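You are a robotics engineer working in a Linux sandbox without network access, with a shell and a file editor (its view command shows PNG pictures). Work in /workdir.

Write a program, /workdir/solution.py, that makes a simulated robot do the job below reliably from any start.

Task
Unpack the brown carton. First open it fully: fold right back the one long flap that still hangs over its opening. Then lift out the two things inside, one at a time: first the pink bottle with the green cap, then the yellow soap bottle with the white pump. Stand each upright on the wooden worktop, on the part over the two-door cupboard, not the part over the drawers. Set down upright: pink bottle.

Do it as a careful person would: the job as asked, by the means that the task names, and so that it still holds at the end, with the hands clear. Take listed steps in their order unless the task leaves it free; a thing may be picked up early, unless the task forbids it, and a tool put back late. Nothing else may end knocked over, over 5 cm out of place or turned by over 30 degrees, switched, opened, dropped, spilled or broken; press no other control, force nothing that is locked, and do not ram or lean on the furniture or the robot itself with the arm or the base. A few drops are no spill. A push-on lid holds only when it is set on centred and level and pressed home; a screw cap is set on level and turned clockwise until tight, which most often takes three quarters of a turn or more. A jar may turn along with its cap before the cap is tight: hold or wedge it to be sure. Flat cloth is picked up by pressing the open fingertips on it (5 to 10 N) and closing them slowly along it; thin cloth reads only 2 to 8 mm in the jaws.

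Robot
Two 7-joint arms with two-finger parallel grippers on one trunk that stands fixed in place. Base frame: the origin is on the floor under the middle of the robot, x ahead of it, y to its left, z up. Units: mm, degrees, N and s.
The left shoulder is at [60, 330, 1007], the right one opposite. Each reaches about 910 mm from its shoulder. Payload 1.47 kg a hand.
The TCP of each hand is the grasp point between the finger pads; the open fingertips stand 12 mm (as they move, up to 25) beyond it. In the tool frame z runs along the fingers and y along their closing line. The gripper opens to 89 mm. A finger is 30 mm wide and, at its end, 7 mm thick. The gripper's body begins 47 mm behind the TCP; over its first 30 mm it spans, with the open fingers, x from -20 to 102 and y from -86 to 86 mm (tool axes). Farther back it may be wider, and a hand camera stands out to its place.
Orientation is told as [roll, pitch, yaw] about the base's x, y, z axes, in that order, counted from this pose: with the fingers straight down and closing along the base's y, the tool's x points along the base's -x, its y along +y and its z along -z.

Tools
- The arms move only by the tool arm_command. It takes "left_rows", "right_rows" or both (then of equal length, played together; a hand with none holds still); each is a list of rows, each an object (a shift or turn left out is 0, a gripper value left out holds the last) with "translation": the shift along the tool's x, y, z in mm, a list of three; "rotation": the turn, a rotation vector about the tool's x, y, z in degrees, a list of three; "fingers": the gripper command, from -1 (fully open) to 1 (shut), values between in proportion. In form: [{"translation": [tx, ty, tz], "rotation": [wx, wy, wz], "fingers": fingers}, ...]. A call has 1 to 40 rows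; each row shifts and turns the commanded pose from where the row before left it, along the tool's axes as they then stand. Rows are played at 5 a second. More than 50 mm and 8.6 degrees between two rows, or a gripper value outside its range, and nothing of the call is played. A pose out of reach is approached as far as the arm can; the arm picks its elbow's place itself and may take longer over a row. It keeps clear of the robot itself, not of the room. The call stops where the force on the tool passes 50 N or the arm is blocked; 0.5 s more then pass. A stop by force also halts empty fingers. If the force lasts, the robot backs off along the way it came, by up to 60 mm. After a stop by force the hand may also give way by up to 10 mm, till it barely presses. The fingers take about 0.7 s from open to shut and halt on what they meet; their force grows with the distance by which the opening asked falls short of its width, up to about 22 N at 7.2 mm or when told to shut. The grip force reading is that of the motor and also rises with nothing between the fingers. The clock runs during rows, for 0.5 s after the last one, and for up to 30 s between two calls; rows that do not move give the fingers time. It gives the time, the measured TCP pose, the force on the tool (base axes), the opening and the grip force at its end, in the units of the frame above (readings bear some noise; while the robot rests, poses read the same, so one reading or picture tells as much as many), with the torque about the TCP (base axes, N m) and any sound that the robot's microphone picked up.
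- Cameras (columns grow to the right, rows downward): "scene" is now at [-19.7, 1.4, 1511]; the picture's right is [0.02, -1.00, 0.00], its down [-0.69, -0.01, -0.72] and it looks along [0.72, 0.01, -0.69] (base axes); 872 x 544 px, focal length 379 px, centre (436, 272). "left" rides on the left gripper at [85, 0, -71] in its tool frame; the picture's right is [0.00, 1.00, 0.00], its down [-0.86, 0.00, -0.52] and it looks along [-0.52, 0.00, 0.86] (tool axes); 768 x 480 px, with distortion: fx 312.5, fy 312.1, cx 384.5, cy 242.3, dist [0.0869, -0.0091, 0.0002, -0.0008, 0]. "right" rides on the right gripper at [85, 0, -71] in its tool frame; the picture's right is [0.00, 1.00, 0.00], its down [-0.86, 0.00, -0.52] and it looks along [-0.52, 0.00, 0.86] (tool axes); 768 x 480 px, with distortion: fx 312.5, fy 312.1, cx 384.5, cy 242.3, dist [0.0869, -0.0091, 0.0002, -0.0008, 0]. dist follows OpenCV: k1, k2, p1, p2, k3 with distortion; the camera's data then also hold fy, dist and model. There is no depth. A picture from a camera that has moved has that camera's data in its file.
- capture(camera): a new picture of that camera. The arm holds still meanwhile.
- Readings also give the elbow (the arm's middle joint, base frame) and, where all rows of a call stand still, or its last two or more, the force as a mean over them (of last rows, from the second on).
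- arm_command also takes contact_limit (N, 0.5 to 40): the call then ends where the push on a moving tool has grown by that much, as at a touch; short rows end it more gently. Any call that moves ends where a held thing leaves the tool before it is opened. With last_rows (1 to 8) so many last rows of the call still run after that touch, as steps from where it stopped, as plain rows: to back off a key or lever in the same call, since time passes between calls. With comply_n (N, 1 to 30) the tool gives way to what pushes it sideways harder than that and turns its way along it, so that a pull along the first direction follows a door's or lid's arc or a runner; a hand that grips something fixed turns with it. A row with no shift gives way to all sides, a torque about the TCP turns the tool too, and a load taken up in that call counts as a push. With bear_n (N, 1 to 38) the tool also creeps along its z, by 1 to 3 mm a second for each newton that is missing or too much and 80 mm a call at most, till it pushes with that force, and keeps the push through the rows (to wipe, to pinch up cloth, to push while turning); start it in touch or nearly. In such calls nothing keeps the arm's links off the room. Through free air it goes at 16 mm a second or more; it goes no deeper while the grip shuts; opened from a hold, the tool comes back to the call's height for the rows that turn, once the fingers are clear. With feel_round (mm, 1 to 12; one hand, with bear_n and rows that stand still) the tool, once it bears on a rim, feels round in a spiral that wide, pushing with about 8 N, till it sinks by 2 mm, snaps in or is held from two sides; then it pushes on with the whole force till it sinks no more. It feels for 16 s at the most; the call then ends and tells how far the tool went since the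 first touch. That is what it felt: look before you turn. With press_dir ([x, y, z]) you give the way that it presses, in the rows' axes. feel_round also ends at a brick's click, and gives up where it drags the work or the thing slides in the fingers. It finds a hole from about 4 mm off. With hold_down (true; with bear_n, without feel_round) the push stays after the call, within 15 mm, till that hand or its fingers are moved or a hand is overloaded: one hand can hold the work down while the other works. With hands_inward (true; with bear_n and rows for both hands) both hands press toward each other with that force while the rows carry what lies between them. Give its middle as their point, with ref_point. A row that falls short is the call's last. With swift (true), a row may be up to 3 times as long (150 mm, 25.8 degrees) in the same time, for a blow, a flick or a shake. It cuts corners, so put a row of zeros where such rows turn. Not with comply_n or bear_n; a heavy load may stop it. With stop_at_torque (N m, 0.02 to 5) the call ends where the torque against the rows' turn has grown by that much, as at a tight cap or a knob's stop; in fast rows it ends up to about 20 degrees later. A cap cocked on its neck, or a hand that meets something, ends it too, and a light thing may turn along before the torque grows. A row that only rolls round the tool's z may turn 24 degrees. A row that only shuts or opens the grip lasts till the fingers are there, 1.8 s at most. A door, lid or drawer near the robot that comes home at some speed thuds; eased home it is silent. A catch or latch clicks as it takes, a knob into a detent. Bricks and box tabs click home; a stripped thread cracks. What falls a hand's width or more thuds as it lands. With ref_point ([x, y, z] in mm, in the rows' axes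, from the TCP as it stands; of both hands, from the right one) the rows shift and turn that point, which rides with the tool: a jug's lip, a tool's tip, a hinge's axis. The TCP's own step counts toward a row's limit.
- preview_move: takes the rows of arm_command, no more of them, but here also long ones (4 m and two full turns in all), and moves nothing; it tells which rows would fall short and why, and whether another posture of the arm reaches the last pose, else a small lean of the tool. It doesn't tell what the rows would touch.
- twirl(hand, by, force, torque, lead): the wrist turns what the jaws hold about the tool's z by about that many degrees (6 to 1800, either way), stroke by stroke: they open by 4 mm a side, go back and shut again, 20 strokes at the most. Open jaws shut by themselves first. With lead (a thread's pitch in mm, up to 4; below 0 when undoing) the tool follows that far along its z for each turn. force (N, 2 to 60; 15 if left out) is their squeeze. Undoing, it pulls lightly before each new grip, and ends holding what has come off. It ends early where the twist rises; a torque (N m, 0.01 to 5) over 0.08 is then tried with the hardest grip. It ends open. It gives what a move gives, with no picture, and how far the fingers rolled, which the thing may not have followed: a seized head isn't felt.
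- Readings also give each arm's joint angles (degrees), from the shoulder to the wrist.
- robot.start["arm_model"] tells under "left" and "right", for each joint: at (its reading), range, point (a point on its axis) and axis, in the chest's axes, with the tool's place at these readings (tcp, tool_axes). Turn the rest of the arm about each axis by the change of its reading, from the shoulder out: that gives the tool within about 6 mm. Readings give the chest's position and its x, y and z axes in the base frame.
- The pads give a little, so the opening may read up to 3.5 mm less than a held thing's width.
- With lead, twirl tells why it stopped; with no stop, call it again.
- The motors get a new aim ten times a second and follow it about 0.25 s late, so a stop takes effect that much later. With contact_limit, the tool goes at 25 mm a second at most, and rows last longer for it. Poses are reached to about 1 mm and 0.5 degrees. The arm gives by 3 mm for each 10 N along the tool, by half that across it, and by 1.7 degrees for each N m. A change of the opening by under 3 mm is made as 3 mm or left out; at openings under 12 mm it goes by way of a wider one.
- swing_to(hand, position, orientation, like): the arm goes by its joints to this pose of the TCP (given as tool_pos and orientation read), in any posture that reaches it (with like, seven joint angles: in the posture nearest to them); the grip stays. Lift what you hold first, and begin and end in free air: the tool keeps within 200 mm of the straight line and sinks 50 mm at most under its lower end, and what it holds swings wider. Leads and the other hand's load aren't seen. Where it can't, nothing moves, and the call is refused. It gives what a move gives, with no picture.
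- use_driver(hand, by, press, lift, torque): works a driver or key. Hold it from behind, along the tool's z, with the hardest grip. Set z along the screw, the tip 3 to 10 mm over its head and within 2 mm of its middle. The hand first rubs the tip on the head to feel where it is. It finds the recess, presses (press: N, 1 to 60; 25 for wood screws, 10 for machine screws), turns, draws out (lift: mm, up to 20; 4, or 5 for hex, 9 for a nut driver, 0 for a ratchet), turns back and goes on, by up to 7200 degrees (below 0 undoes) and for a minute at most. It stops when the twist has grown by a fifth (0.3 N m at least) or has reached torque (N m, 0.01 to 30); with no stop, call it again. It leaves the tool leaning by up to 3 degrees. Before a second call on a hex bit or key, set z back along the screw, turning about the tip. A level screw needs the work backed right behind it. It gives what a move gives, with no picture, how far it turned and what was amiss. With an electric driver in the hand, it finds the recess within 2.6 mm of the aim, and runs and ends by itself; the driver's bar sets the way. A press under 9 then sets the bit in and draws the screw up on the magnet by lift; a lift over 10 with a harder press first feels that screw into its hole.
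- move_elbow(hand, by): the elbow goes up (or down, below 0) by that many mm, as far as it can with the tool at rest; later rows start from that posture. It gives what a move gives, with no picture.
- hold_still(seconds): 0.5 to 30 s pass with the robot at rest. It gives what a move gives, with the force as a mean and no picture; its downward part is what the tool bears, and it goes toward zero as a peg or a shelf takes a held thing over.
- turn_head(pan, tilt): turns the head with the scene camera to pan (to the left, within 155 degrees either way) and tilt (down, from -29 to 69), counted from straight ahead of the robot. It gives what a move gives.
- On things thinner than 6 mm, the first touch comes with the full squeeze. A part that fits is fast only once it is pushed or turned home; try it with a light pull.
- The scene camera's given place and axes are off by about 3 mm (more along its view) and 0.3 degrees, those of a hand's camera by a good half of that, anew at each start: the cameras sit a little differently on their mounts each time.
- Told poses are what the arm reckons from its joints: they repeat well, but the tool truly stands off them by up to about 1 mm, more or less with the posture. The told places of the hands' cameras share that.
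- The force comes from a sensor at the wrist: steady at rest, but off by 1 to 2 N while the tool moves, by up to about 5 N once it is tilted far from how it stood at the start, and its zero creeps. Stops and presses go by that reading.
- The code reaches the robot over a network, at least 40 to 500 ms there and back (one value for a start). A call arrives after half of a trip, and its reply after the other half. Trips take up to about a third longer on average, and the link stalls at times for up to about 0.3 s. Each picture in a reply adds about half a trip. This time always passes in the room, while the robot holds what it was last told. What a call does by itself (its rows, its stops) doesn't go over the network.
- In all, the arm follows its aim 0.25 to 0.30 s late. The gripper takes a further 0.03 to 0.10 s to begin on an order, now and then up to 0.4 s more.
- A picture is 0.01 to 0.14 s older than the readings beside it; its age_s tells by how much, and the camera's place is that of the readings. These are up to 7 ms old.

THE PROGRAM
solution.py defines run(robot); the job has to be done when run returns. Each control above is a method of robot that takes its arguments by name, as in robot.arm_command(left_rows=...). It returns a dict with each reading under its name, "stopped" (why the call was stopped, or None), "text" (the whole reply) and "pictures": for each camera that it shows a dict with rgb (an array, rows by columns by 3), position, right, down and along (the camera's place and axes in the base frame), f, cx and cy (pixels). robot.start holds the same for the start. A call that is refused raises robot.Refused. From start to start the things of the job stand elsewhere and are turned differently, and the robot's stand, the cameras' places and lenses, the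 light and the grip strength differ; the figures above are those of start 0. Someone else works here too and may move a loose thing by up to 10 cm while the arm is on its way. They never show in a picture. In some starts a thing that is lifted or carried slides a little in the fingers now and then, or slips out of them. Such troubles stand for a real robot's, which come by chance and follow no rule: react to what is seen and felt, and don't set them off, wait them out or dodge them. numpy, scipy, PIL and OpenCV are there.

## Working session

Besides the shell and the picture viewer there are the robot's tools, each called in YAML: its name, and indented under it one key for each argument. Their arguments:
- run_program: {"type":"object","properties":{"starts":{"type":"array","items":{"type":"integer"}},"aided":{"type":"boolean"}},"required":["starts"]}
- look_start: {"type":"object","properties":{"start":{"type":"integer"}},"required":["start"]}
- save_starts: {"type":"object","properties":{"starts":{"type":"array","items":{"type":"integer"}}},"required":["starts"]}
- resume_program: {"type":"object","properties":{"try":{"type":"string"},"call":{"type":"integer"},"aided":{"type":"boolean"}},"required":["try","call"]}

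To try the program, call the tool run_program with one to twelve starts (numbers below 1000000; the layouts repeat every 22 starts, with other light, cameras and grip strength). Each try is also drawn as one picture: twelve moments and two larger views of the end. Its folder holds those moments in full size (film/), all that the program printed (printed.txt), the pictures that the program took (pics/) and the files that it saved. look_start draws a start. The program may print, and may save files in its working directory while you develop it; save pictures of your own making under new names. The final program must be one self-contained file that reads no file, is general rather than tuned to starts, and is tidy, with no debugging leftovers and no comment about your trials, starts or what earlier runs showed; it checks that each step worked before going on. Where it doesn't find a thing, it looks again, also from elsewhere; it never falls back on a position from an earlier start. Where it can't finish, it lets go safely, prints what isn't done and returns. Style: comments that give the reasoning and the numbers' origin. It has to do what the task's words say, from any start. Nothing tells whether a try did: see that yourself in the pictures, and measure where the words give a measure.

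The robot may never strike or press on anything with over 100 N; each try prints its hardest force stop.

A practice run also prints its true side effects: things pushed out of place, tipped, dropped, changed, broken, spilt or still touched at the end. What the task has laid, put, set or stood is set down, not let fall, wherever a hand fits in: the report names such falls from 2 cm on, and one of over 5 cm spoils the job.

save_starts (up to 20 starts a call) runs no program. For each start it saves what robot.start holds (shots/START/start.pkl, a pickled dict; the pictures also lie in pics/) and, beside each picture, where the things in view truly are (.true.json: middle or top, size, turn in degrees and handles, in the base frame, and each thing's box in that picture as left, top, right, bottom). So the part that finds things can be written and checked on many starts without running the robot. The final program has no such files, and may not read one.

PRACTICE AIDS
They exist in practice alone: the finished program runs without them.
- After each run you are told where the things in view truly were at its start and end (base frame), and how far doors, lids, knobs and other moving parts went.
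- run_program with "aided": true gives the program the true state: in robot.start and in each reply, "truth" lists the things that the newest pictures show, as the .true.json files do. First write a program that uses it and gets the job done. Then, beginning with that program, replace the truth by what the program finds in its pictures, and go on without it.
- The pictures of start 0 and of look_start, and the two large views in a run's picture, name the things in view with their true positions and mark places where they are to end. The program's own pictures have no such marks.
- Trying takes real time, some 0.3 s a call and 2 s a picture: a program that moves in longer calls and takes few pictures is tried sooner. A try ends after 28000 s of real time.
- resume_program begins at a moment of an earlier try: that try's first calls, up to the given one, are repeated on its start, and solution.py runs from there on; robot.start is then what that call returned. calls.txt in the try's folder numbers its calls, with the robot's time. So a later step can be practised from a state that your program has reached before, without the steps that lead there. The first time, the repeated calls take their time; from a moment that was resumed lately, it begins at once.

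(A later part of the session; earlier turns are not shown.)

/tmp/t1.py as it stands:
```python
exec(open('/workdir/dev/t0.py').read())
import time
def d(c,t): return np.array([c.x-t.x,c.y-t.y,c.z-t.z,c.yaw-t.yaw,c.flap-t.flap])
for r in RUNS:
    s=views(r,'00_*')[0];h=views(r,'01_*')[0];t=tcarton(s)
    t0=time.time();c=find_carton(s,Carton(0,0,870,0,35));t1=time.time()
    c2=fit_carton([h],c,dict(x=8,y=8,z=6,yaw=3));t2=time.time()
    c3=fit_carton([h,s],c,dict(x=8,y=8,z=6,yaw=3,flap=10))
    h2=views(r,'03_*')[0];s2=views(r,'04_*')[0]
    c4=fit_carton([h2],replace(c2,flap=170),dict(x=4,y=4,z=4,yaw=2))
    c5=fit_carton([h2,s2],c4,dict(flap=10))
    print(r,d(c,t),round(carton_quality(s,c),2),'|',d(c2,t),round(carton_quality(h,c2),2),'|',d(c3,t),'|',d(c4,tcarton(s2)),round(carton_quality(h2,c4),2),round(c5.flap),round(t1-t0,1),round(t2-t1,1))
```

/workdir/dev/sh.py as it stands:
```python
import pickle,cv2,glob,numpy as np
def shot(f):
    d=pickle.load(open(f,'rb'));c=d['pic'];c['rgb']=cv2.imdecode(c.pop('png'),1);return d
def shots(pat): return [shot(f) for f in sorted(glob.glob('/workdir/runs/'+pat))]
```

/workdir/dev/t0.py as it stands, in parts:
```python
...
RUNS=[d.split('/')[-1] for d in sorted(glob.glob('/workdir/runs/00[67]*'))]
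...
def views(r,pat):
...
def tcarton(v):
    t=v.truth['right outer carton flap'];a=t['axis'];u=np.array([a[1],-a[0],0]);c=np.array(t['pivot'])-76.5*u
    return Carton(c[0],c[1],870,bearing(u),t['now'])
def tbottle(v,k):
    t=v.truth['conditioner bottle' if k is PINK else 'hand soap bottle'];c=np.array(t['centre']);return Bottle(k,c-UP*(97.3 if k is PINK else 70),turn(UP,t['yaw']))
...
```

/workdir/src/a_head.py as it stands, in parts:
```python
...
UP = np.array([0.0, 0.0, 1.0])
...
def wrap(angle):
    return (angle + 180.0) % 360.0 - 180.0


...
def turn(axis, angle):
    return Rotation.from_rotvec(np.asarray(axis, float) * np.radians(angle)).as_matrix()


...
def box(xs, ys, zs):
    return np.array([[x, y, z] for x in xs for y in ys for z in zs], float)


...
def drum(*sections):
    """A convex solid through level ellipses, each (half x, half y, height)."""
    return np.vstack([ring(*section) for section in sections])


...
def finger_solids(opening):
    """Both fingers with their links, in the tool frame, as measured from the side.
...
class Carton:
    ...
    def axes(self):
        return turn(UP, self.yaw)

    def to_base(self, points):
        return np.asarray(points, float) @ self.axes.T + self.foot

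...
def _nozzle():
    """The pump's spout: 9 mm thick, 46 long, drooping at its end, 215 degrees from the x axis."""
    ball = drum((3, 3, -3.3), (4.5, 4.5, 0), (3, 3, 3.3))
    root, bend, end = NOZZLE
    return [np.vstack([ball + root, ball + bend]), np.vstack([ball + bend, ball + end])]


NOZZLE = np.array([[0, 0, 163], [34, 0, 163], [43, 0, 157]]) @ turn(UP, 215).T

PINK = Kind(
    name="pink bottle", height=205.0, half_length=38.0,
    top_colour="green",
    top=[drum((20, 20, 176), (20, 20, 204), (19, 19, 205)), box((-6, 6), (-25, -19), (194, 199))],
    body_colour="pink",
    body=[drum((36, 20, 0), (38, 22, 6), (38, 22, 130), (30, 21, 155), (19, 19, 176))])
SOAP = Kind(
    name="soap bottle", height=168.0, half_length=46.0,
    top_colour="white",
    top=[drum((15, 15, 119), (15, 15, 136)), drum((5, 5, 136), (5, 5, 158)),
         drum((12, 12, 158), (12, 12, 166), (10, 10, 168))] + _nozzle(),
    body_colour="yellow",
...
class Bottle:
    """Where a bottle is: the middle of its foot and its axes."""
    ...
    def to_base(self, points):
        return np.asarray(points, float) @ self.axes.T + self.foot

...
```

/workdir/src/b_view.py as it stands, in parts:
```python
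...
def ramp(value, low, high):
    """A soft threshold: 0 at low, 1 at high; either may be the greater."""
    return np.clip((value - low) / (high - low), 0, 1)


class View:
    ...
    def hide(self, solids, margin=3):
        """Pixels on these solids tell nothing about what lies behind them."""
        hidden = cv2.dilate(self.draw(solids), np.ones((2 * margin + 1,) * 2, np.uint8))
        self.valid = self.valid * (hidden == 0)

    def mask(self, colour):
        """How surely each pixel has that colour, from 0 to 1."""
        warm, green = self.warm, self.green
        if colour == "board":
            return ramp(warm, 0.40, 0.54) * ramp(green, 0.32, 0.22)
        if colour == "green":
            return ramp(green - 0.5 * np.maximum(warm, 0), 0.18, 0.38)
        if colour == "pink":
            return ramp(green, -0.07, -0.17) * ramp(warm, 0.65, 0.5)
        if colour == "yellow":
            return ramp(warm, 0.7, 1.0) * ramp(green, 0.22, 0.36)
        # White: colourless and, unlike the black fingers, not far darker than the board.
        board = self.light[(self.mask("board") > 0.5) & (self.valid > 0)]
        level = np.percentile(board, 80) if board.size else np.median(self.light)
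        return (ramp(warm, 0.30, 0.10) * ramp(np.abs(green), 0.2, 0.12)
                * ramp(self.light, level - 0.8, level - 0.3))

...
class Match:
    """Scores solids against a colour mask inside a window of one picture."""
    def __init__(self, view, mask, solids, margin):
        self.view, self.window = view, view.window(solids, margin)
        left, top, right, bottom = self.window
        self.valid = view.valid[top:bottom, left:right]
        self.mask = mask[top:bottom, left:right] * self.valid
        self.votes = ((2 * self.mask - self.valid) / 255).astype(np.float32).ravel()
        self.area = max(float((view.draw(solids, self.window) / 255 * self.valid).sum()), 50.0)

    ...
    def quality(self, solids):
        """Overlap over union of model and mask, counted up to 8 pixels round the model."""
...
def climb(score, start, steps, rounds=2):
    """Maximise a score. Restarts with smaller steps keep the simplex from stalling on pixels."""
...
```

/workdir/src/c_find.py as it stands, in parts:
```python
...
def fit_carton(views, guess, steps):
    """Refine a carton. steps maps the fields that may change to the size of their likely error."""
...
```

View /workdir/viz/a.png

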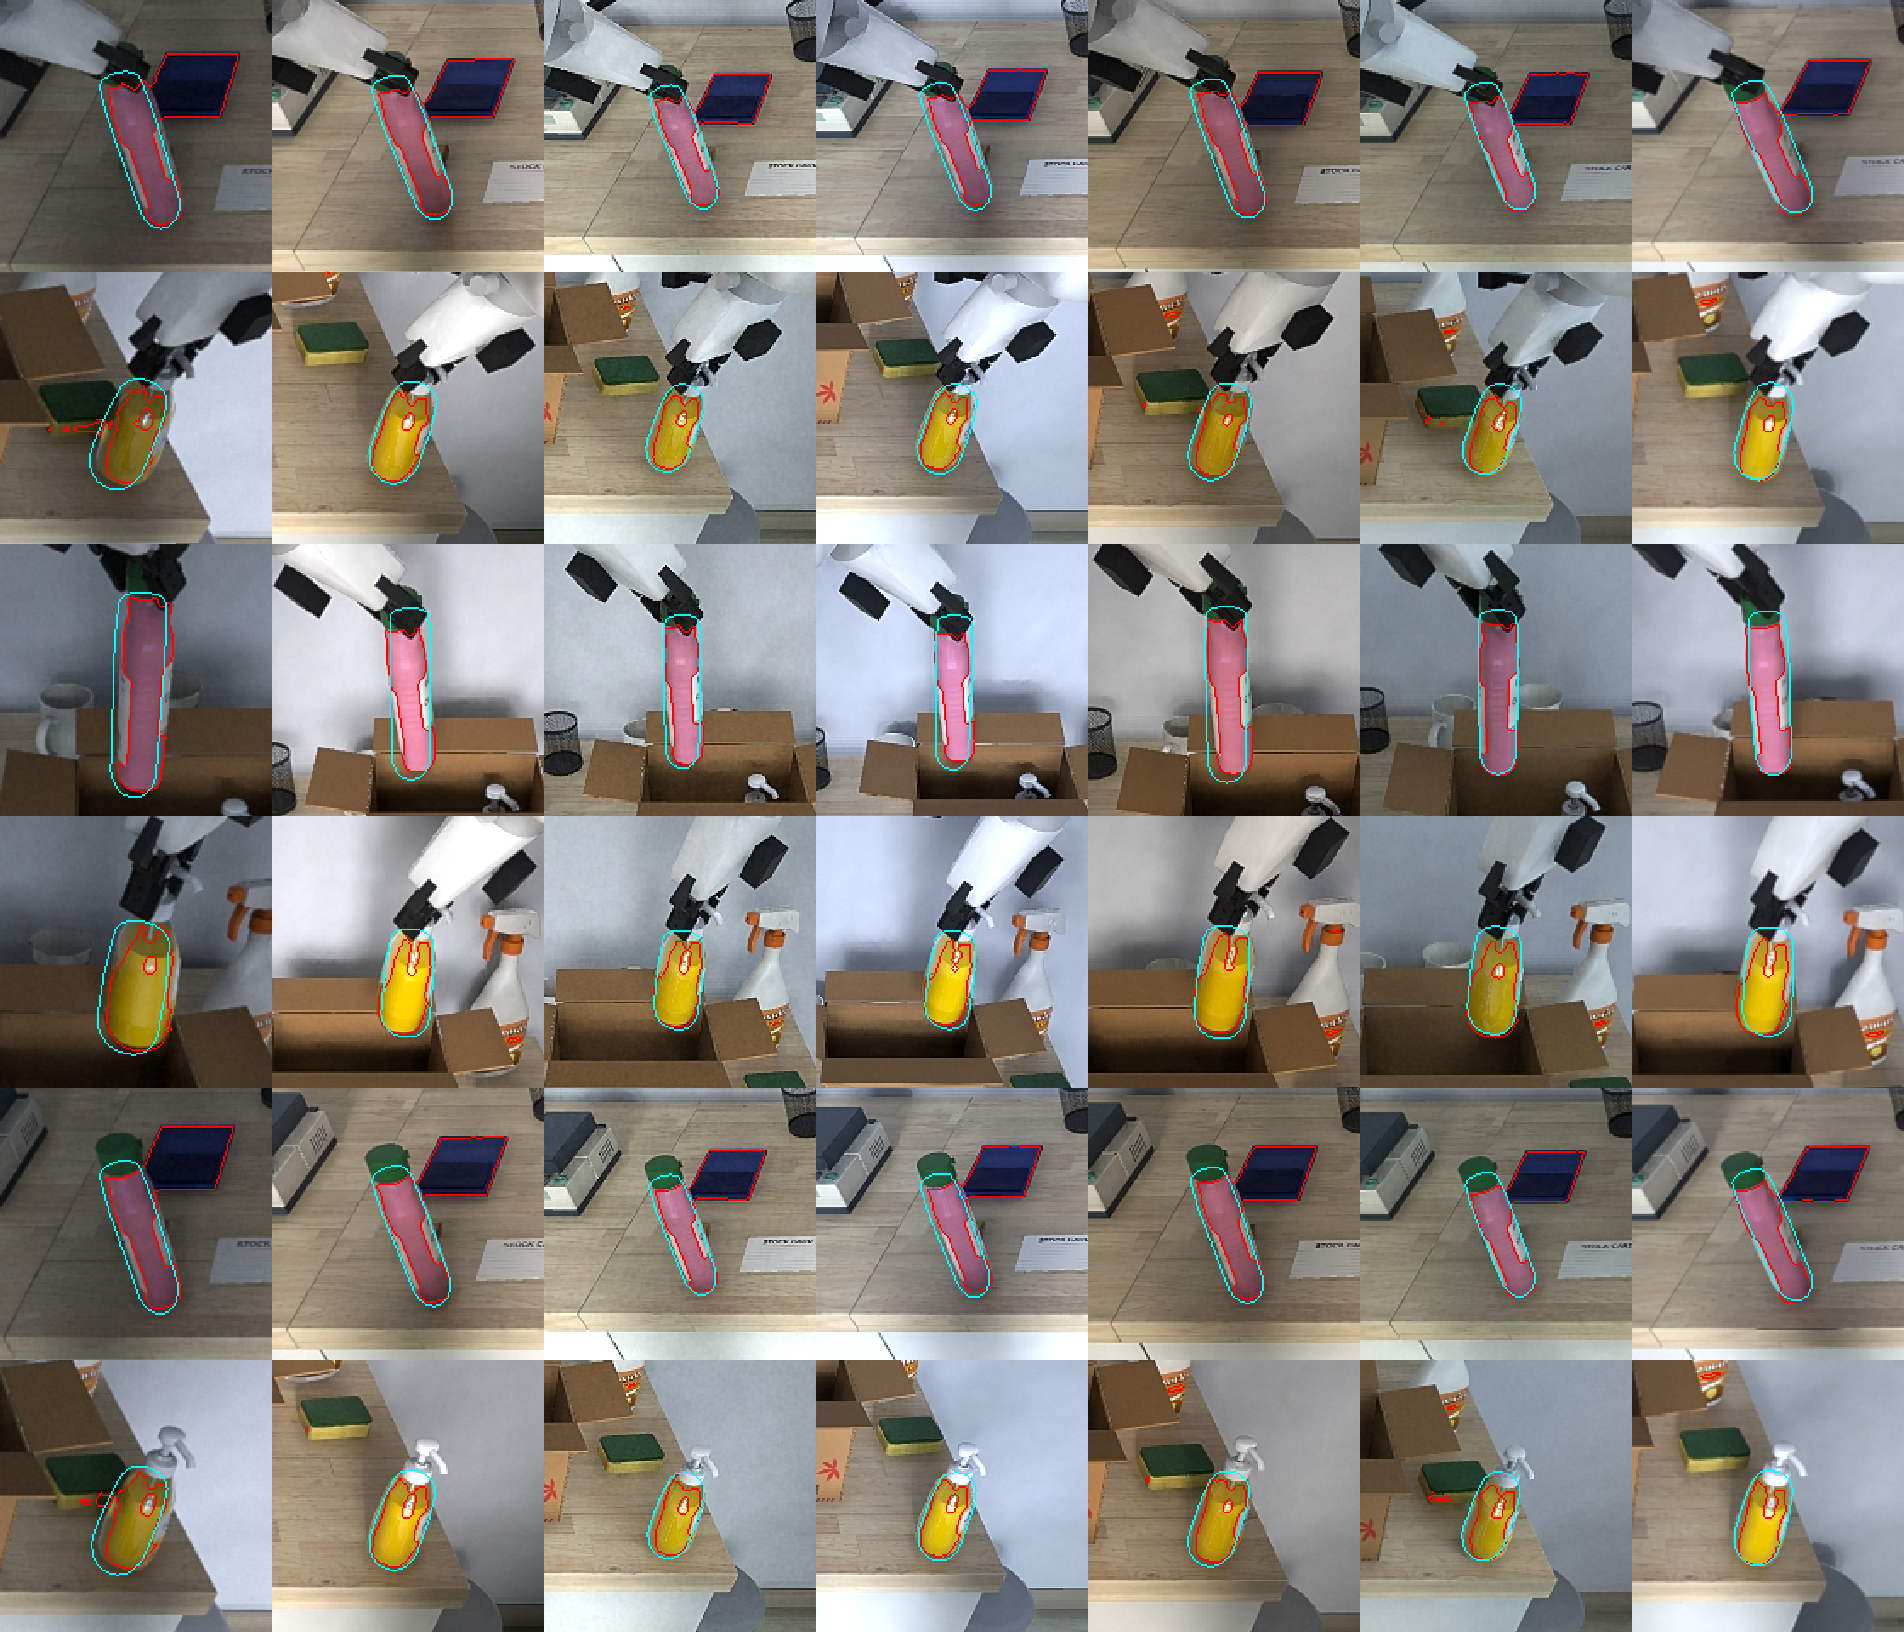

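```bash
cd /workdir; python - <<'E'
import re
s=open('src/a_head.py').read()
s=s.replace('''spout: 9 mm thick, 46 long''','''spout: 8 mm thick, 45 long''').replace("drum((3, 3, -3.3), (4.5, 4.5, 0), (3, 3, 3.3))","drum((2.5, 2.5, -3), (3.8, 3.8, 0), (2.5, 2.5, 3))").replace("[43, 0, 157]","[41.5, 0, 157]")
s=s.replace("top=[drum((20, 20, 176), (20, 20, 204), (19, 19, 205)), box((-6, 6), (-25, -19), (194, 199))]","top=[drum((19.5, 19.5, 176), (19.5, 19.5, 205)), box((-6, 6), (-24, -19), (194, 199))]")
open('src/a_head.py','w').write(s)
s=open('src/b_view.py').read()
s=s.replace("return ramp(green, -0.07, -0.17) * ramp(warm, 0.65, 0.5)","return ramp(green, -0.07, -0.17) * ramp(warm, 0.65, 0.5) * ramp(warm, -0.15, 0.0)")
open('src/b_view.py','w').write(s)
E
cat >> src/c_find.py <<'E'


def fit_top(views, guess, free_height=False):
    """Refine a standing bottle's place and turn on its cap or pump; gives (bottle, quality)."""
    kind = guess.kind
    top = [guess.to_base(solid) for solid in kind.top]
    matches = [Match(view, view.mask(kind.top_colour), top, 40) for view in views]

    def changed(values):
        x, y, yaw, z = (*values, 0.0)[:4]
        return Bottle(kind, guess.foot + (x, y, z), turn(UP, yaw) @ guess.axes)

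    def solids(values):
        bottle = changed(values)
        return [bottle.to_base(solid) for solid in kind.top]

    def score(values):
        parts = solids(values)
        return sum(match.score(parts) for match in matches)

    steps = [4, 4, 8, 3] if free_height else [4, 4, 8]
    best = climb(score, np.zeros(len(steps)), steps)
    # A cap's tab or a pump's spout draws the fit only from nearby, so try the whole circle.
    best[2] = max(np.arange(-180, 180, 6) + best[2], key=lambda a: score([*best[:2], a, *best[3:]]))
    best = climb(score, best, steps)
    return changed(best), min(match.quality(solids(best)) for match in matches)
E
cat > /tmp/t3.py <<'E'
exec(open('/workdir/dev/t0.py').read())
import time
rng=np.random.default_rng(0)
def d(b,t): return np.r_[b.foot-t.foot,wrap(b.yaw-t.yaw)]
for k,h in((PINK,'left'),(SOAP,'right')):
  E=[]
  for r in RUNS:
    a=views(r,'*_look_'+h)[0];p=views(r,'*_pre_'+h)[0];t=tbottle(a,k);o=views(r,'03_*')[0]
    g=Bottle(k,t.foot+np.r_[rng.normal(0,3,2),0],turn(UP,rng.uniform(-180,180)))
    t0=time.time();b1,q1=fit_top([a],g);t1=time.time();b2,q2=fit_top([p],g);b3,q3=fit_top([a,p],g,True);b4,q4=fit_top([p],g,True);b5,q5=fit_top([o],g)
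    print(r,round(t.yaw),d(b1,t),round(q1,2),d(b2,t),round(q2,2),d(b3,t),round(q3,2),d(b4,t),round(q4,2),d(b5,t),round(q5,2),round(t1-t0,2))
    E.append([d(b,t) for b in(b1,b2,b3,b4,b5)])
  print(np.mean(E,0),np.std(E,0))
E
python /tmp/t3.py
```

```text
006_start11 0 [ 0.2  1.2  0.  -0.5] 0.94 [-0.7  1.9  0.   0.5] 0.96 [-0.1  1.3 -2.9  1. ] 0.95 [-0.3  1.6 -2.2  0.4] 0.96 [  1.3  -0.3   0.  -40.3] 0.93 0.02
006_start18 0 [ 2.8 -2.9  0.   1.3] 0.92 [ 1.9 -1.8  0.   2.1] 0.93 [ 3.  -3.1 -6.8  0.4] 0.94 [ 2.7 -2.5 -5.9  0.1] 0.95 [ 0.8  3.   0.  -2.8] 0.95 0.02
006_start21 0 [-0.5  0.6  0.  -2.5] 0.95 [-0.7  1.6  0.  -0.7] 0.94 [-0.4  0.9 -1.6 -0.1] 0.94 [-0.5  1.4 -1.  -0.7] 0.95 [ 2.1  2.6  0.  -3. ] 0.94 0.03
006_start9 0 [ 1.1  1.7  0.  -1.1] 0.95 [1.1 2.3 0.  1.9] 0.94 [ 1.1  2.  -0.1 -0.7] 0.94 [ 1.   2.4  0.9 -0.1] 0.94 [ 1.7  2.   0.  -3.2] 0.94 0.02
007_start1 0 [-0.8 -2.7  0.   0. ] 0.94 [-0.6 -2.   0.   1.1] 0.95 [-0.2 -2.7 -3.5  0.6] 0.95 [-0.3 -2.1 -1.9  1.2] 0.96 [ 0.4  3.1  0.  -2.1] 0.94 0.02
007_start10 0 [ 1.1 -0.1  0.   0.2] 0.94 [ 0.6 -0.8  0.   1.7] 0.95 [ 1.3 -0.7 -3.2 -0.3] 0.95 [ 1.  -1.  -2.4  1.8] 0.96 [ 1.   0.5  0.  -3.1] 0.95 0.02
007_start12 0 [-1.6 -2.2  0.   0.7] 0.94 [ -1.7  -2.    0.  179.2] 0.9 [-1.2 -2.2 -6.3 -0.2] 0.93 [-1.4 -1.3 -6.3  0.9] 0.96 [   3.3   -0.2    0.  -131.2] 0.93 0.02
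007_start2 0 [-0.5 -1.1  0.   1.8] 0.95 [-1.  -0.1  0.   1.7] 0.95 [-0.4 -1.  -3.   0.8] 0.95 [-0.6 -0.5 -2.8  1.3] 0.96 [  0.7  -0.5   0.  102.1] 0.91 0.02
007_start3 0 [ 1.7 -0.5  0.  -0.8] 0.95 [ 1.3 -0.1  0.  -0.1] 0.95 [ 1.6 -0.4 -1.3 -0.5] 0.95 [ 1.5 -0.2 -1.4 -2.4] 0.95 [  -1.9    1.4    0.  -131.1] 0.94 0.02
007_start4 0 [ 0.3 -0.6  0.  -1.2] 0.94 [-0.5  0.6  0.   0.8] 0.94 [ 0.1 -0.4 -3.2  0.6] 0.94 [-0.1  0.3 -2.9 -0.6] 0.95 [-0.5  3.2  0.  -3.4] 0.95 0.02
007_start5 0 [ 0.1 -2.1  0.  -0.7] 0.94 [-0.2 -1.5  0.  -0.3] 0.96 [ 0.2 -2.1 -3.   0.5] 0.95 [ 0.  -1.6 -1.6  0. ] 0.96 [  1.5   3.5   0.  -44.7] 0.93 0.02
007_start6 0 [ 2.  -3.   0.  -0.4] 0.94 [ 1.3 -1.7  0.   2. ] 0.95 [ 2.  -2.7 -3.7  0.1] 0.94 [ 1.9 -1.9 -3.6 -0.1] 0.96 [ 0.5  0.5  0.  -2.4] 0.95 0.02
007_start7 0 [ 0.6 -1.7  0.  -1.9] 0.95 [ 0.6 -1.2  0.  -2.4] 0.95 [ 0.4 -1.3  1.7 -1.4] 0.95 [ 0.4 -1.1  1.5  0.7] 0.95 [ 2.3  2.5  0.  -4.9] 0.93 0.03
007_start8 0 [-0.2 -1.1  0.  -0.6] 0.91 [-1.2  1.1  0.   0.5] 0.93 [-0.2 -0.8 -6.8  0.9] 0.92 [-0.6  0.2 -5.7  1. ] 0.96 [ 3.3  1.   0.  -2.7] 0.93 0.02
[[  0.4  -1.    0.   -0.4]
 [  0.   -0.3   0.   13.4]
 [  0.5  -0.9  -3.1   0.1]
 [  0.3  -0.4  -2.5   0.2]
 [  1.2   1.6   0.  -19.5]] [[ 1.1  1.4  0.   1.1]
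 [ 1.1  1.5  0.  46. ]
 [ 1.1  1.5  2.3  0.7]
 [ 1.1  1.4  2.2  1. ]
 [ 1.3  1.4  0.  55.6]]
006_start11 0 [ 1.1 -0.1  0.   0.2] 0.91 [-0.3 -1.5  0.  -0.2] 0.93 [ 0.3 -0.9  1.  -0.1] 0.91 [-1.9 -3.3 -4.2 -0.1] 0.93 [ 0.9 -1.8  0.  -1.7] 0.92 0.06
006_start18 0 [-0.3  1.8  0.   0.3] 0.94 [-1.5  0.5  0.  -0.2] 0.96 [-0.8  1.2  1.7 -0.1] 0.93 [-1.5  0.5 -0.  -0.2] 0.96 [ 0.8  1.1  0.  -1.3] 0.94 0.05
006_start21 0 [1.8 1.9 0.  0.4] 0.93 [ 0.9  0.7  0.  -0.8] 0.97 [1.4 1.3 2.6 0. ] 0.92 [ 1.1  1.   1.7 -0.7] 0.97 [ 2.1  0.1  0.  -1.2] 0.92 0.05
006_start9 0 [1.9 1.9 0.  0.6] 0.94 [ 1.1  0.7  0.  -0.2] 0.97 [1.5 1.2 2.1 0.1] 0.92 [ 1.3  0.9  1.  -0.1] 0.97 [ 1.8 -0.5  0.  -1.2] 0.93 0.04
007_start1 0 [-0.1  1.   0.   0.5] 0.94 [-1.3 -1.3  0.  -0.1] 0.95 [-0.4  0.   2.8 -0.1] 0.92 [-0.8 -0.6  1.5 -0.1] 0.95 [ 0.8  0.5  0.  -1.1] 0.96 0.05
007_start10 0 [ 2.  -0.8  0.   0.1] 0.94 [ 1.2 -2.   0.  -0.4] 0.95 [ 1.8 -1.2  1.5 -0.3] 0.93 [ 1.5 -1.7  0.8 -0.5] 0.95 [ 0.6 -2.5  0.  -1.3] 0.94 0.05
007_start12 0 [2.6 0.2 0.  0.3] 0.94 [ 1.2 -0.4  0.  -0.3] 0.96 [ 1.9 -0.   0.6  0.2] 0.92 [ 1.4 -0.   1.  -0.3] 0.96 [ 2.1 -1.6  0.  -1.1] 0.93 0.05
007_start2 0 [ 1.9 -0.1  0.   0.4] 0.92 [ 0.5 -2.2  0.  -0.1] 0.95 [ 1.3 -1.2  2.  -0.2] 0.91 [ 0.3 -2.4 -0.6 -0.2] 0.95 [ 1.4 -1.3  0.  -1.1] 0.92 0.05
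007_start3 0 [-2.5 -0.4  0.   0.2] 0.94 [-3.6 -1.   0.  -0.2] 0.95 [-3.  -0.6  0.9  0.4] 0.93 [-3.5 -0.9  0.2 -0.1] 0.95 [-2.4 -0.1  0.  -0.7] 0.95 0.05
007_start4 0 [-0.7  1.6  0.   0.3] 0.92 [-2.  -0.3  0.  -0. ] 0.96 [-1.2  0.7  2.4 -0.2] 0.9 [-1.7  0.1  1.1 -0. ] 0.96 [-0.7  1.2  0.  -0.7] 0.94 0.05
007_start5 0 [0.2 2.6 0.  0.1] 0.94 [-0.5  1.4  0.  -0.5] 0.96 [ 0.1  2.1  1.6 -0.2] 0.93 [-0.7  1.2 -0.4 -0.5] 0.96 [ 0.8  2.   0.  -1.1] 0.96 0.05
007_start6 0 [ 0.1 -0.7  0.  -0.1] 0.93 [-0.8 -1.7  0.  -0.5] 0.96 [-0.3 -1.1  1.1 -0.2] 0.93 [-0.7 -1.7  0.3 -0.5] 0.96 [ 0.1 -1.6  0.  -1.1] 0.94 0.05
007_start7 0 [ 1.7  1.4  0.  -0.2] 0.92 [-0.1  0.5  0.  -0.7] 0.95 [ 0.7  1.1  0.6 -0.2] 0.9 [-0.6 -0.2 -2.1 -0.7] 0.96 [ 2.1  1.   0.  -1.5] 0.92 0.04
007_start8 0 [2.7 1.1 0.  0.6] 0.94 [ 1.6  0.1  0.  -0.8] 0.97 [2.3 0.7 1.3 0.3] 0.93 [ 1.5 -0.1 -0.7 -0.8] 0.97 [ 3.1 -1.2  0.  -1.5] 0.94 0.05
[[ 0.9  0.8  0.   0.3]
 [-0.3 -0.5  0.  -0.4]
 [ 0.4  0.2  1.6 -0. ]
 [-0.3 -0.5 -0.  -0.3]
 [ 1.  -0.3  0.  -1.2]] [[1.4 1.1 0.  0.2]
 [1.4 1.1 0.  0.2]
 [1.4 1.1 0.7 0.2]
 [1.5 1.3 1.5 0.3]
 [1.3 1.3 0.  0.3]]
```

```bash
cd /workdir; cat src/c_find.py | tail -30; python - <<'E'
s=open('src/b_view.py').read()
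s=s.replace('''        self.mask = mask[top:bottom, left:right] * self.valid
''','''        # Outlines are drawn most of a pixel too wide, which would push every fit farther away.
        cross = cv2.getStructuringElement(cv2.MORPH_CROSS, (3, 3))
        self.mask = cv2.dilate(mask[top:bottom, left:right], cross) * self.valid
''')
open('src/b_view.py','w').write(s)
E
python /tmp/t1.py | cut -d'|' -f2,4; python /tmp/t3.py | grep -v start
```

```text
                best, best_quality = carton, quality
            if best_quality > 0.9:
                return best
    return best


def fit_top(views, guess, free_height=False):
    """Refine a standing bottle's place and turn on its cap or pump; gives (bottle, quality)."""
    kind = guess.kind
    top = [guess.to_base(solid) for solid in kind.top]
    matches = [Match(view, view.mask(kind.top_colour), top, 40) for view in views]

    def changed(values):
        x, y, yaw, z = (*values, 0.0)[:4]
        return Bottle(kind, guess.foot + (x, y, z), turn(UP, yaw) @ guess.axes)

    def solids(values):
        bottle = changed(values)
        return [bottle.to_base(solid) for solid in kind.top]

    def score(values):
        parts = solids(values)
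        return sum(match.score(parts) for match in matches)

    steps = [4, 4, 8, 3] if free_height else [4, 4, 8]
    best = climb(score, np.zeros(len(steps)), steps)
    # A cap's tab or a pump's spout draws the fit only from nearby, so try the whole circle.
    best[2] = max(np.arange(-180, 180, 6) + best[2], key=lambda a: score([*best[:2], a, *best[3:]]))
    best = climb(score, best, steps)
    return changed(best), min(match.quality(solids(best)) for match in matches)
 [ 3.1 -1.5 -2.7 -0.3  0. ] 0.99 | [ 1.6 -1.5 -2.2 -0.2  0. ] 0.99 163 0.1 0.1
 [ 2.6  1.8 -2.2 -0.1  0. ] 0.99 | [ 1.1  1.6 -1.7 -0.1  0. ] 0.99 172 0.1 0.1
 [ 2.1  0.8  0.3 -0.   0. ] 0.99 | [ 1.   0.6  0.3 -0.1  0. ] 0.99 170 0.1 0.1
 [ 3.3 -0.1 -0.6  0.   0. ] 0.99 | [ 1.7 -0.  -0.4  0.1  0. ] 0.99 169 0.0 0.1
 [ 1.8  1.2 -0.6  0.2  0. ] 0.99 | [0.4 1.2 0.2 0.3 0. ] 0.99 170 0.0 0.1
 [ 1.6 -2.7 -0.3 -0.2  0. ] 0.99 | [ 0.2 -2.1  0.9  0.   0. ] 0.99 170 0.0 0.1
 [ 3.4 -1.5 -1.2 -0.3  0. ] 0.99 | [ 2.1 -1.5 -1.2 -0.1  0. ] 0.99 169 0.0 0.1
 [ 3.3 -1.5 -3.7  0.1  0. ] 0.99 | [ 1.5 -1.4 -3.3  0.1  0. ] 0.98 164 0.1 0.1
 [-0.9 -0.2 -0.3  0.1  0. ] 0.99 | [-3.  -0.1 -0.   0.4  0. ] 0.99 168 0.0 0.1
 [ 0.6  1.4 -1.8  0.2  0. ] 0.99 | [-1.   1.3 -1.8  0.4  0. ] 0.99 168 0.0 0.1
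 [ 2.7  3.3 -1.5 -0.3  0. ] 0.99 | [ 1.1  2.9 -1.8 -0.3  0. ] 0.99 172 0.0 0.1
 [ 1.9 -0.7 -1.4 -0.2  0. ] 0.99 | [ 0.  -1.2 -0.6 -0.2  0. ] 0.99 169 0.0 0.1
 [ 3.9  1.  -4.4 -0.1  0. ] 0.99 | [ 2.8  1.  -4.  -0.1  0. ] 0.98 170 0.1 0.1
 [ 4.7 -1.1 -3.2 -0.4  0. ] 0.99 | [ 3.3 -1.  -3.  -0.2  0. ] 0.99 172 0.1 0.1
[[  0.6  -0.9   0.   -1.5]
 [  0.2  -0.4   0.    0.1]
 [  0.2  -0.4   1.4   0. ]
 [  0.1  -0.1   1.    0.7]
 [  1.3   1.4   0.  -48.2]] [[ 1.1  1.4  0.   1.9]
 [ 1.1  1.4  0.  66.8]
 [ 1.1  1.5  2.1  1.3]
 [ 1.1  1.4  2.2  0.9]
 [ 1.4  1.3  0.  62.6]]
[[ 0.8  0.8  0.   0.3]
 [-0.3 -0.7  0.  -0.9]
 [ 0.6  0.5  3.6  0.2]
 [ 0.6  0.6  3.9 -0.5]
 [ 1.1 -0.5  0.  -1. ]] [[1.5 1.1 0.  0.2]
 [1.5 1.2 0.  0.6]
 [1.4 1.1 0.9 0.2]
 [1.3 1.2 1.6 0.5]
 [1.3 1.4 0.  0.4]]
```

```bash
cd /workdir; sed -i 's/drum((19.5, 19.5, 176), (19.5, 19.5, 205)), box((-6, 6), (-24, -19)/drum((20, 20, 176), (20, 20, 205)), box((-6, 6), (-24.5, -19)/' src/a_head.py
cat >> src/c_find.py <<'E'


def fit_held(view, expected, pinch, closing):
    """A held bottle as it really hangs; gives (bottle, slide, swing, quality).

    Between two pads it can only slide along its own axis and swing about the closing line, which
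    runs through the point pinch.
    """
    kind = expected.kind
    match = Match(view, view.mask(kind.body_colour), [expected.to_base(s) for s in kind.body], 40)

    def changed(values):
        slide, swing = values
        swung = turn(closing, swing)
        return Bottle(kind, pinch + swung @ (expected.to_base(-slide * UP) - pinch),
                      swung @ expected.axes)

    def solids(values):
        bottle = changed(values)
        return [bottle.to_base(solid) for solid in kind.body]

    def score(values):
        return match.score(solids(values))

    start = max(([s, a] for s in (0, 15, 30) for a in range(-24, 25, 4)), key=score)
    best = climb(score, start, [6, 2])
    return changed(best), best[0], best[1], match.quality(solids(best))
E
cat > /tmp/t4.py <<'E'
exec(open('/workdir/dev/t0.py').read())
def tool(v,h): return np.array(v.read[h+'_tool_pos']),Rotation.from_euler('xyz',v.read[h+'_orientation'],degrees=True).as_matrix()@np.diag([-1.,1,-1])
for k,h,i,gz,cz in((PINK,'left',0,190,97.3),(SOAP,'right',1,130,70)):
  for r in RUNS:
    s=views(r,'04_*')[0];o=views(r,'03_*')[0]
    ch=fit_carton([o],tcarton(o),dict(x=4,y=4,z=4,yaw=2));cs=fit_carton([s],ch,dict(x=5,y=5))
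    off=ch.foot-cs.foot
    g=views(r,'*_grip_'+h)[-1];b=tbottle(g,k);p,R=tool(g,h);ft=R.T@(b.foot-p);ax=R.T@b.axes
    out=[]
    for v in (views(r,'*_lifted_scene')[i],views(r,'*_low_scene')[i]):
        v.origin=v.origin+off
        p,R=tool(v,h);e=Bottle(k,p+R@ft,R@ax)
        v.hide([x@R.T+p for x in finger_solids(35)],1)
        n,sl,sw,q=fit_held(v,e,e.to_base(gz*UP),R[:,1])
        t=v.truth['conditioner bottle' if k is PINK else 'hand soap bottle'];dc=(np.array(t['centre'])-e.to_base(cz*UP))
        tsl=-dc@e.axes[:,2];tsw=np.degrees(dc@np.cross(R[:,1],-e.axes[:,2])/(gz-cz+tsl))
        out.append(f'sl {sl:5.1f} ({tsl:5.1f}) sw {sw:5.1f} ({tsw:5.1f}) q {q:.2f} tilt {n.tilt:4.1f} ({t.get("tilt",0)})')
    print(r.ljust(12),off,' | '.join(out))
E
python /tmp/t4.py
```

```text
006_start11  [-6.5  7.7  0. ] sl  -0.4 ( -1.4) sw  -0.4 ( -0.6) q 0.83 tilt  0.5 (0) | sl  -2.6 ( -0.5) sw  -3.2 ( -0.9) q 0.81 tilt  2.9 (1)
006_start18  [ 3.7 -3.2  0. ] sl   0.7 ( -0.0) sw  -1.1 ( -0.4) q 0.84 tilt 11.9 (13) | sl   0.5 (  1.0) sw   0.3 ( -0.4) q 0.82 tilt  0.4 (1)
006_start21  [1.6 1.  0. ] sl  -0.6 ( -0.0) sw  -0.7 (  0.0) q 0.85 tilt 13.6 (14) | sl  -4.3 ( -0.2) sw   1.0 ( -0.7) q 0.81 tilt  0.5 (1)
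006_start9   [-1.3 -6.   0. ] sl -46.5 ( 94.9) sw   1.1 ( -0.3) q 0.26 tilt  1.1 (0) | sl -337.5 ( 18.0) sw  62.3 (122.8) q 0.00 tilt 62.8 (0)
007_start1   [-0.6  3.3  0. ] sl   1.1 (  0.2) sw  -0.4 ( -0.3) q 0.84 tilt  5.4 (5) | sl  -0.7 (  0.6) sw  -0.4 ( -0.6) q 0.84 tilt  0.4 (1)
007_start10  [-0.2 -8.4  0. ] sl  25.3 ( 15.8) sw   2.1 ( -0.8) q 0.84 tilt  2.1 (0) | sl  30.8 ( 19.2) sw   2.6 ( -0.5) q 0.82 tilt  2.7 (1)
007_start12  [-2.2 -0.3  0. ] sl   2.1 ( -0.3) sw   0.8 ( -0.2) q 0.85 tilt 12.8 (12) | sl   2.0 ( -0.6) sw   1.9 ( -0.1) q 0.79 tilt  1.7 (1)
007_start2   [-7.8  3.7  0. ] sl   5.3 (  2.3) sw  -0.9 ( -1.3) q 0.85 tilt  4.7 (4) | sl   2.6 (  1.1) sw  -2.0 ( -1.3) q 0.83 tilt  2.2 (2)
007_start3   [-7.   4.1  0. ] sl   1.8 ( -0.4) sw   0.1 ( -0.2) q 0.86 tilt  8.1 (8) | sl  -0.0 (  0.1) sw  -1.4 ( -0.2) q 0.84 tilt  1.4 (1)
007_start4   [-1.7  1.9  0. ] sl   0.2 ( -0.3) sw  -1.0 (  0.3) q 0.85 tilt  2.7 (3) | sl  -0.3 (  0.5) sw  -2.4 ( -0.2) q 0.82 tilt  2.1 (0)
007_start5   [4.4 4.4 0. ] sl   0.3 ( -0.5) sw  -1.5 ( -0.4) q 0.82 tilt  1.5 (1) | sl  -1.3 ( -0.2) sw  -1.1 ( -0.0) q 0.84 tilt  1.1 (0)
007_start6   [ 0.8 -0.   0. ] sl  -0.1 ( -0.6) sw   1.9 (  0.4) q 0.84 tilt  1.8 (1) | sl  -2.4 ( -0.7) sw   0.1 ( -0.4) q 0.83 tilt  0.4 (1)
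007_start7   [ 4.6 -0.9  0. ] sl  24.4 ( 16.8) sw  -0.1 ( -0.2) q 0.84 tilt  4.0 (4) | sl  25.7 ( 16.8) sw   0.8 (  0.4) q 0.83 tilt  0.8 (0)
007_start8   [ 2.9 -3.6  0. ] sl   1.7 ( -1.0) sw   1.0 (  0.2) q 0.84 tilt  8.6 (7) | sl   2.3 (  0.2) sw   1.0 ( -0.4) q 0.83 tilt  1.1 (0)
006_start11  [-6.5  7.7  0. ] sl   2.7 ( -0.1) sw  -0.4 (  1.2) q 0.86 tilt  1.5 (2) | sl  -3.2 ( -0.1) sw  -0.9 (  0.2) q 0.70 tilt  1.0 (0)
006_start18  [ 3.7 -3.2  0. ] sl  10.7 (  0.6) sw   0.5 ( -0.1) q 0.86 tilt 16.5 (16) | sl   2.8 (  0.2) sw   2.3 ( -0.1) q 0.80 tilt  2.3 (1)
006_start21  [1.6 1.  0. ] sl   5.0 (  0.4) sw   0.2 (  0.3) q 0.84 tilt 16.2 (16) | sl   1.2 ( -0.0) sw   1.9 ( -0.5) q 0.82 tilt  1.6 (1)
006_start9   [-1.3 -6.   0. ] sl   5.9 (  0.7) sw  -0.1 (  0.3) q 0.82 tilt 15.7 (16) | sl  -3.3 ( -0.5) sw  -0.2 (  0.3) q 0.79 tilt  0.3 (0)
007_start1   [-0.6  3.3  0. ] sl   7.8 ( -1.8) sw   0.1 (  0.1) q 0.86 tilt 13.7 (14) | sl  -0.8 (  0.0) sw   0.1 ( -0.8) q 0.79 tilt  0.1 (0)
007_start10  [-0.2 -8.4  0. ] sl   8.6 (  0.5) sw  -0.5 (  0.8) q 0.87 tilt  3.4 (4) | sl  -5.0 (  0.8) sw   2.5 (  0.0) q 0.75 tilt  2.6 (0)
007_start12  [-2.2 -0.3  0. ] sl   5.9 (  0.2) sw  -1.1 (  0.1) q 0.85 tilt 15.3 (16) | sl  -0.8 (  1.0) sw   1.2 ( -0.5) q 0.80 tilt  1.3 (0)
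007_start2   [-7.8  3.7  0. ] sl   8.5 (  1.1) sw  -3.5 ( -1.9) q 0.87 tilt  7.0 (8) | sl  -0.6 (  2.4) sw  -2.8 ( -2.1) q 0.75 tilt  2.7 (2)
007_start3   [-7.   4.1  0. ] sl   7.9 (  0.4) sw  -0.9 ( -0.4) q 0.87 tilt 14.4 (15) | sl   0.3 ( -0.3) sw  -1.8 ( -0.9) q 0.79 tilt  2.0 (1)
007_start4   [-1.7  1.9  0. ] sl  30.2 ( 16.3) sw   1.1 (  0.5) q 0.85 tilt 11.4 (11) | sl  26.5 ( 16.7) sw   1.0 ( -0.5) q 0.74 tilt  1.2 (1)
007_start5   [4.4 4.4 0. ] sl  12.6 ( -0.5) sw   1.7 (  0.5) q 0.85 tilt  7.6 (6) | sl   1.5 ( -0.3) sw   1.4 ( -0.8) q 0.77 tilt  1.8 (0)
007_start6   [ 0.8 -0.   0. ] sl   4.2 ( -1.0) sw  -0.9 (  0.3) q 0.88 tilt  2.7 (4) | sl   2.4 (  4.9) sw  -1.1 ( -0.5) q 0.78 tilt  1.1 (0)
007_start7   [ 4.6 -0.9  0. ] sl   9.0 ( -0.6) sw   0.2 ( -0.2) q 0.84 tilt 15.8 (16) | sl  -1.9 (  0.0) sw  -2.2 ( -2.7) q 0.79 tilt  2.3 (3)
007_start8   [ 2.9 -3.6  0. ] sl   1.7 ( -2.0) sw  -1.1 (  0.7) q 0.82 tilt 14.7 (16) | sl  -2.1 (  0.3) sw   0.2 ( -0.2) q 0.81 tilt  0.1 (0)
```

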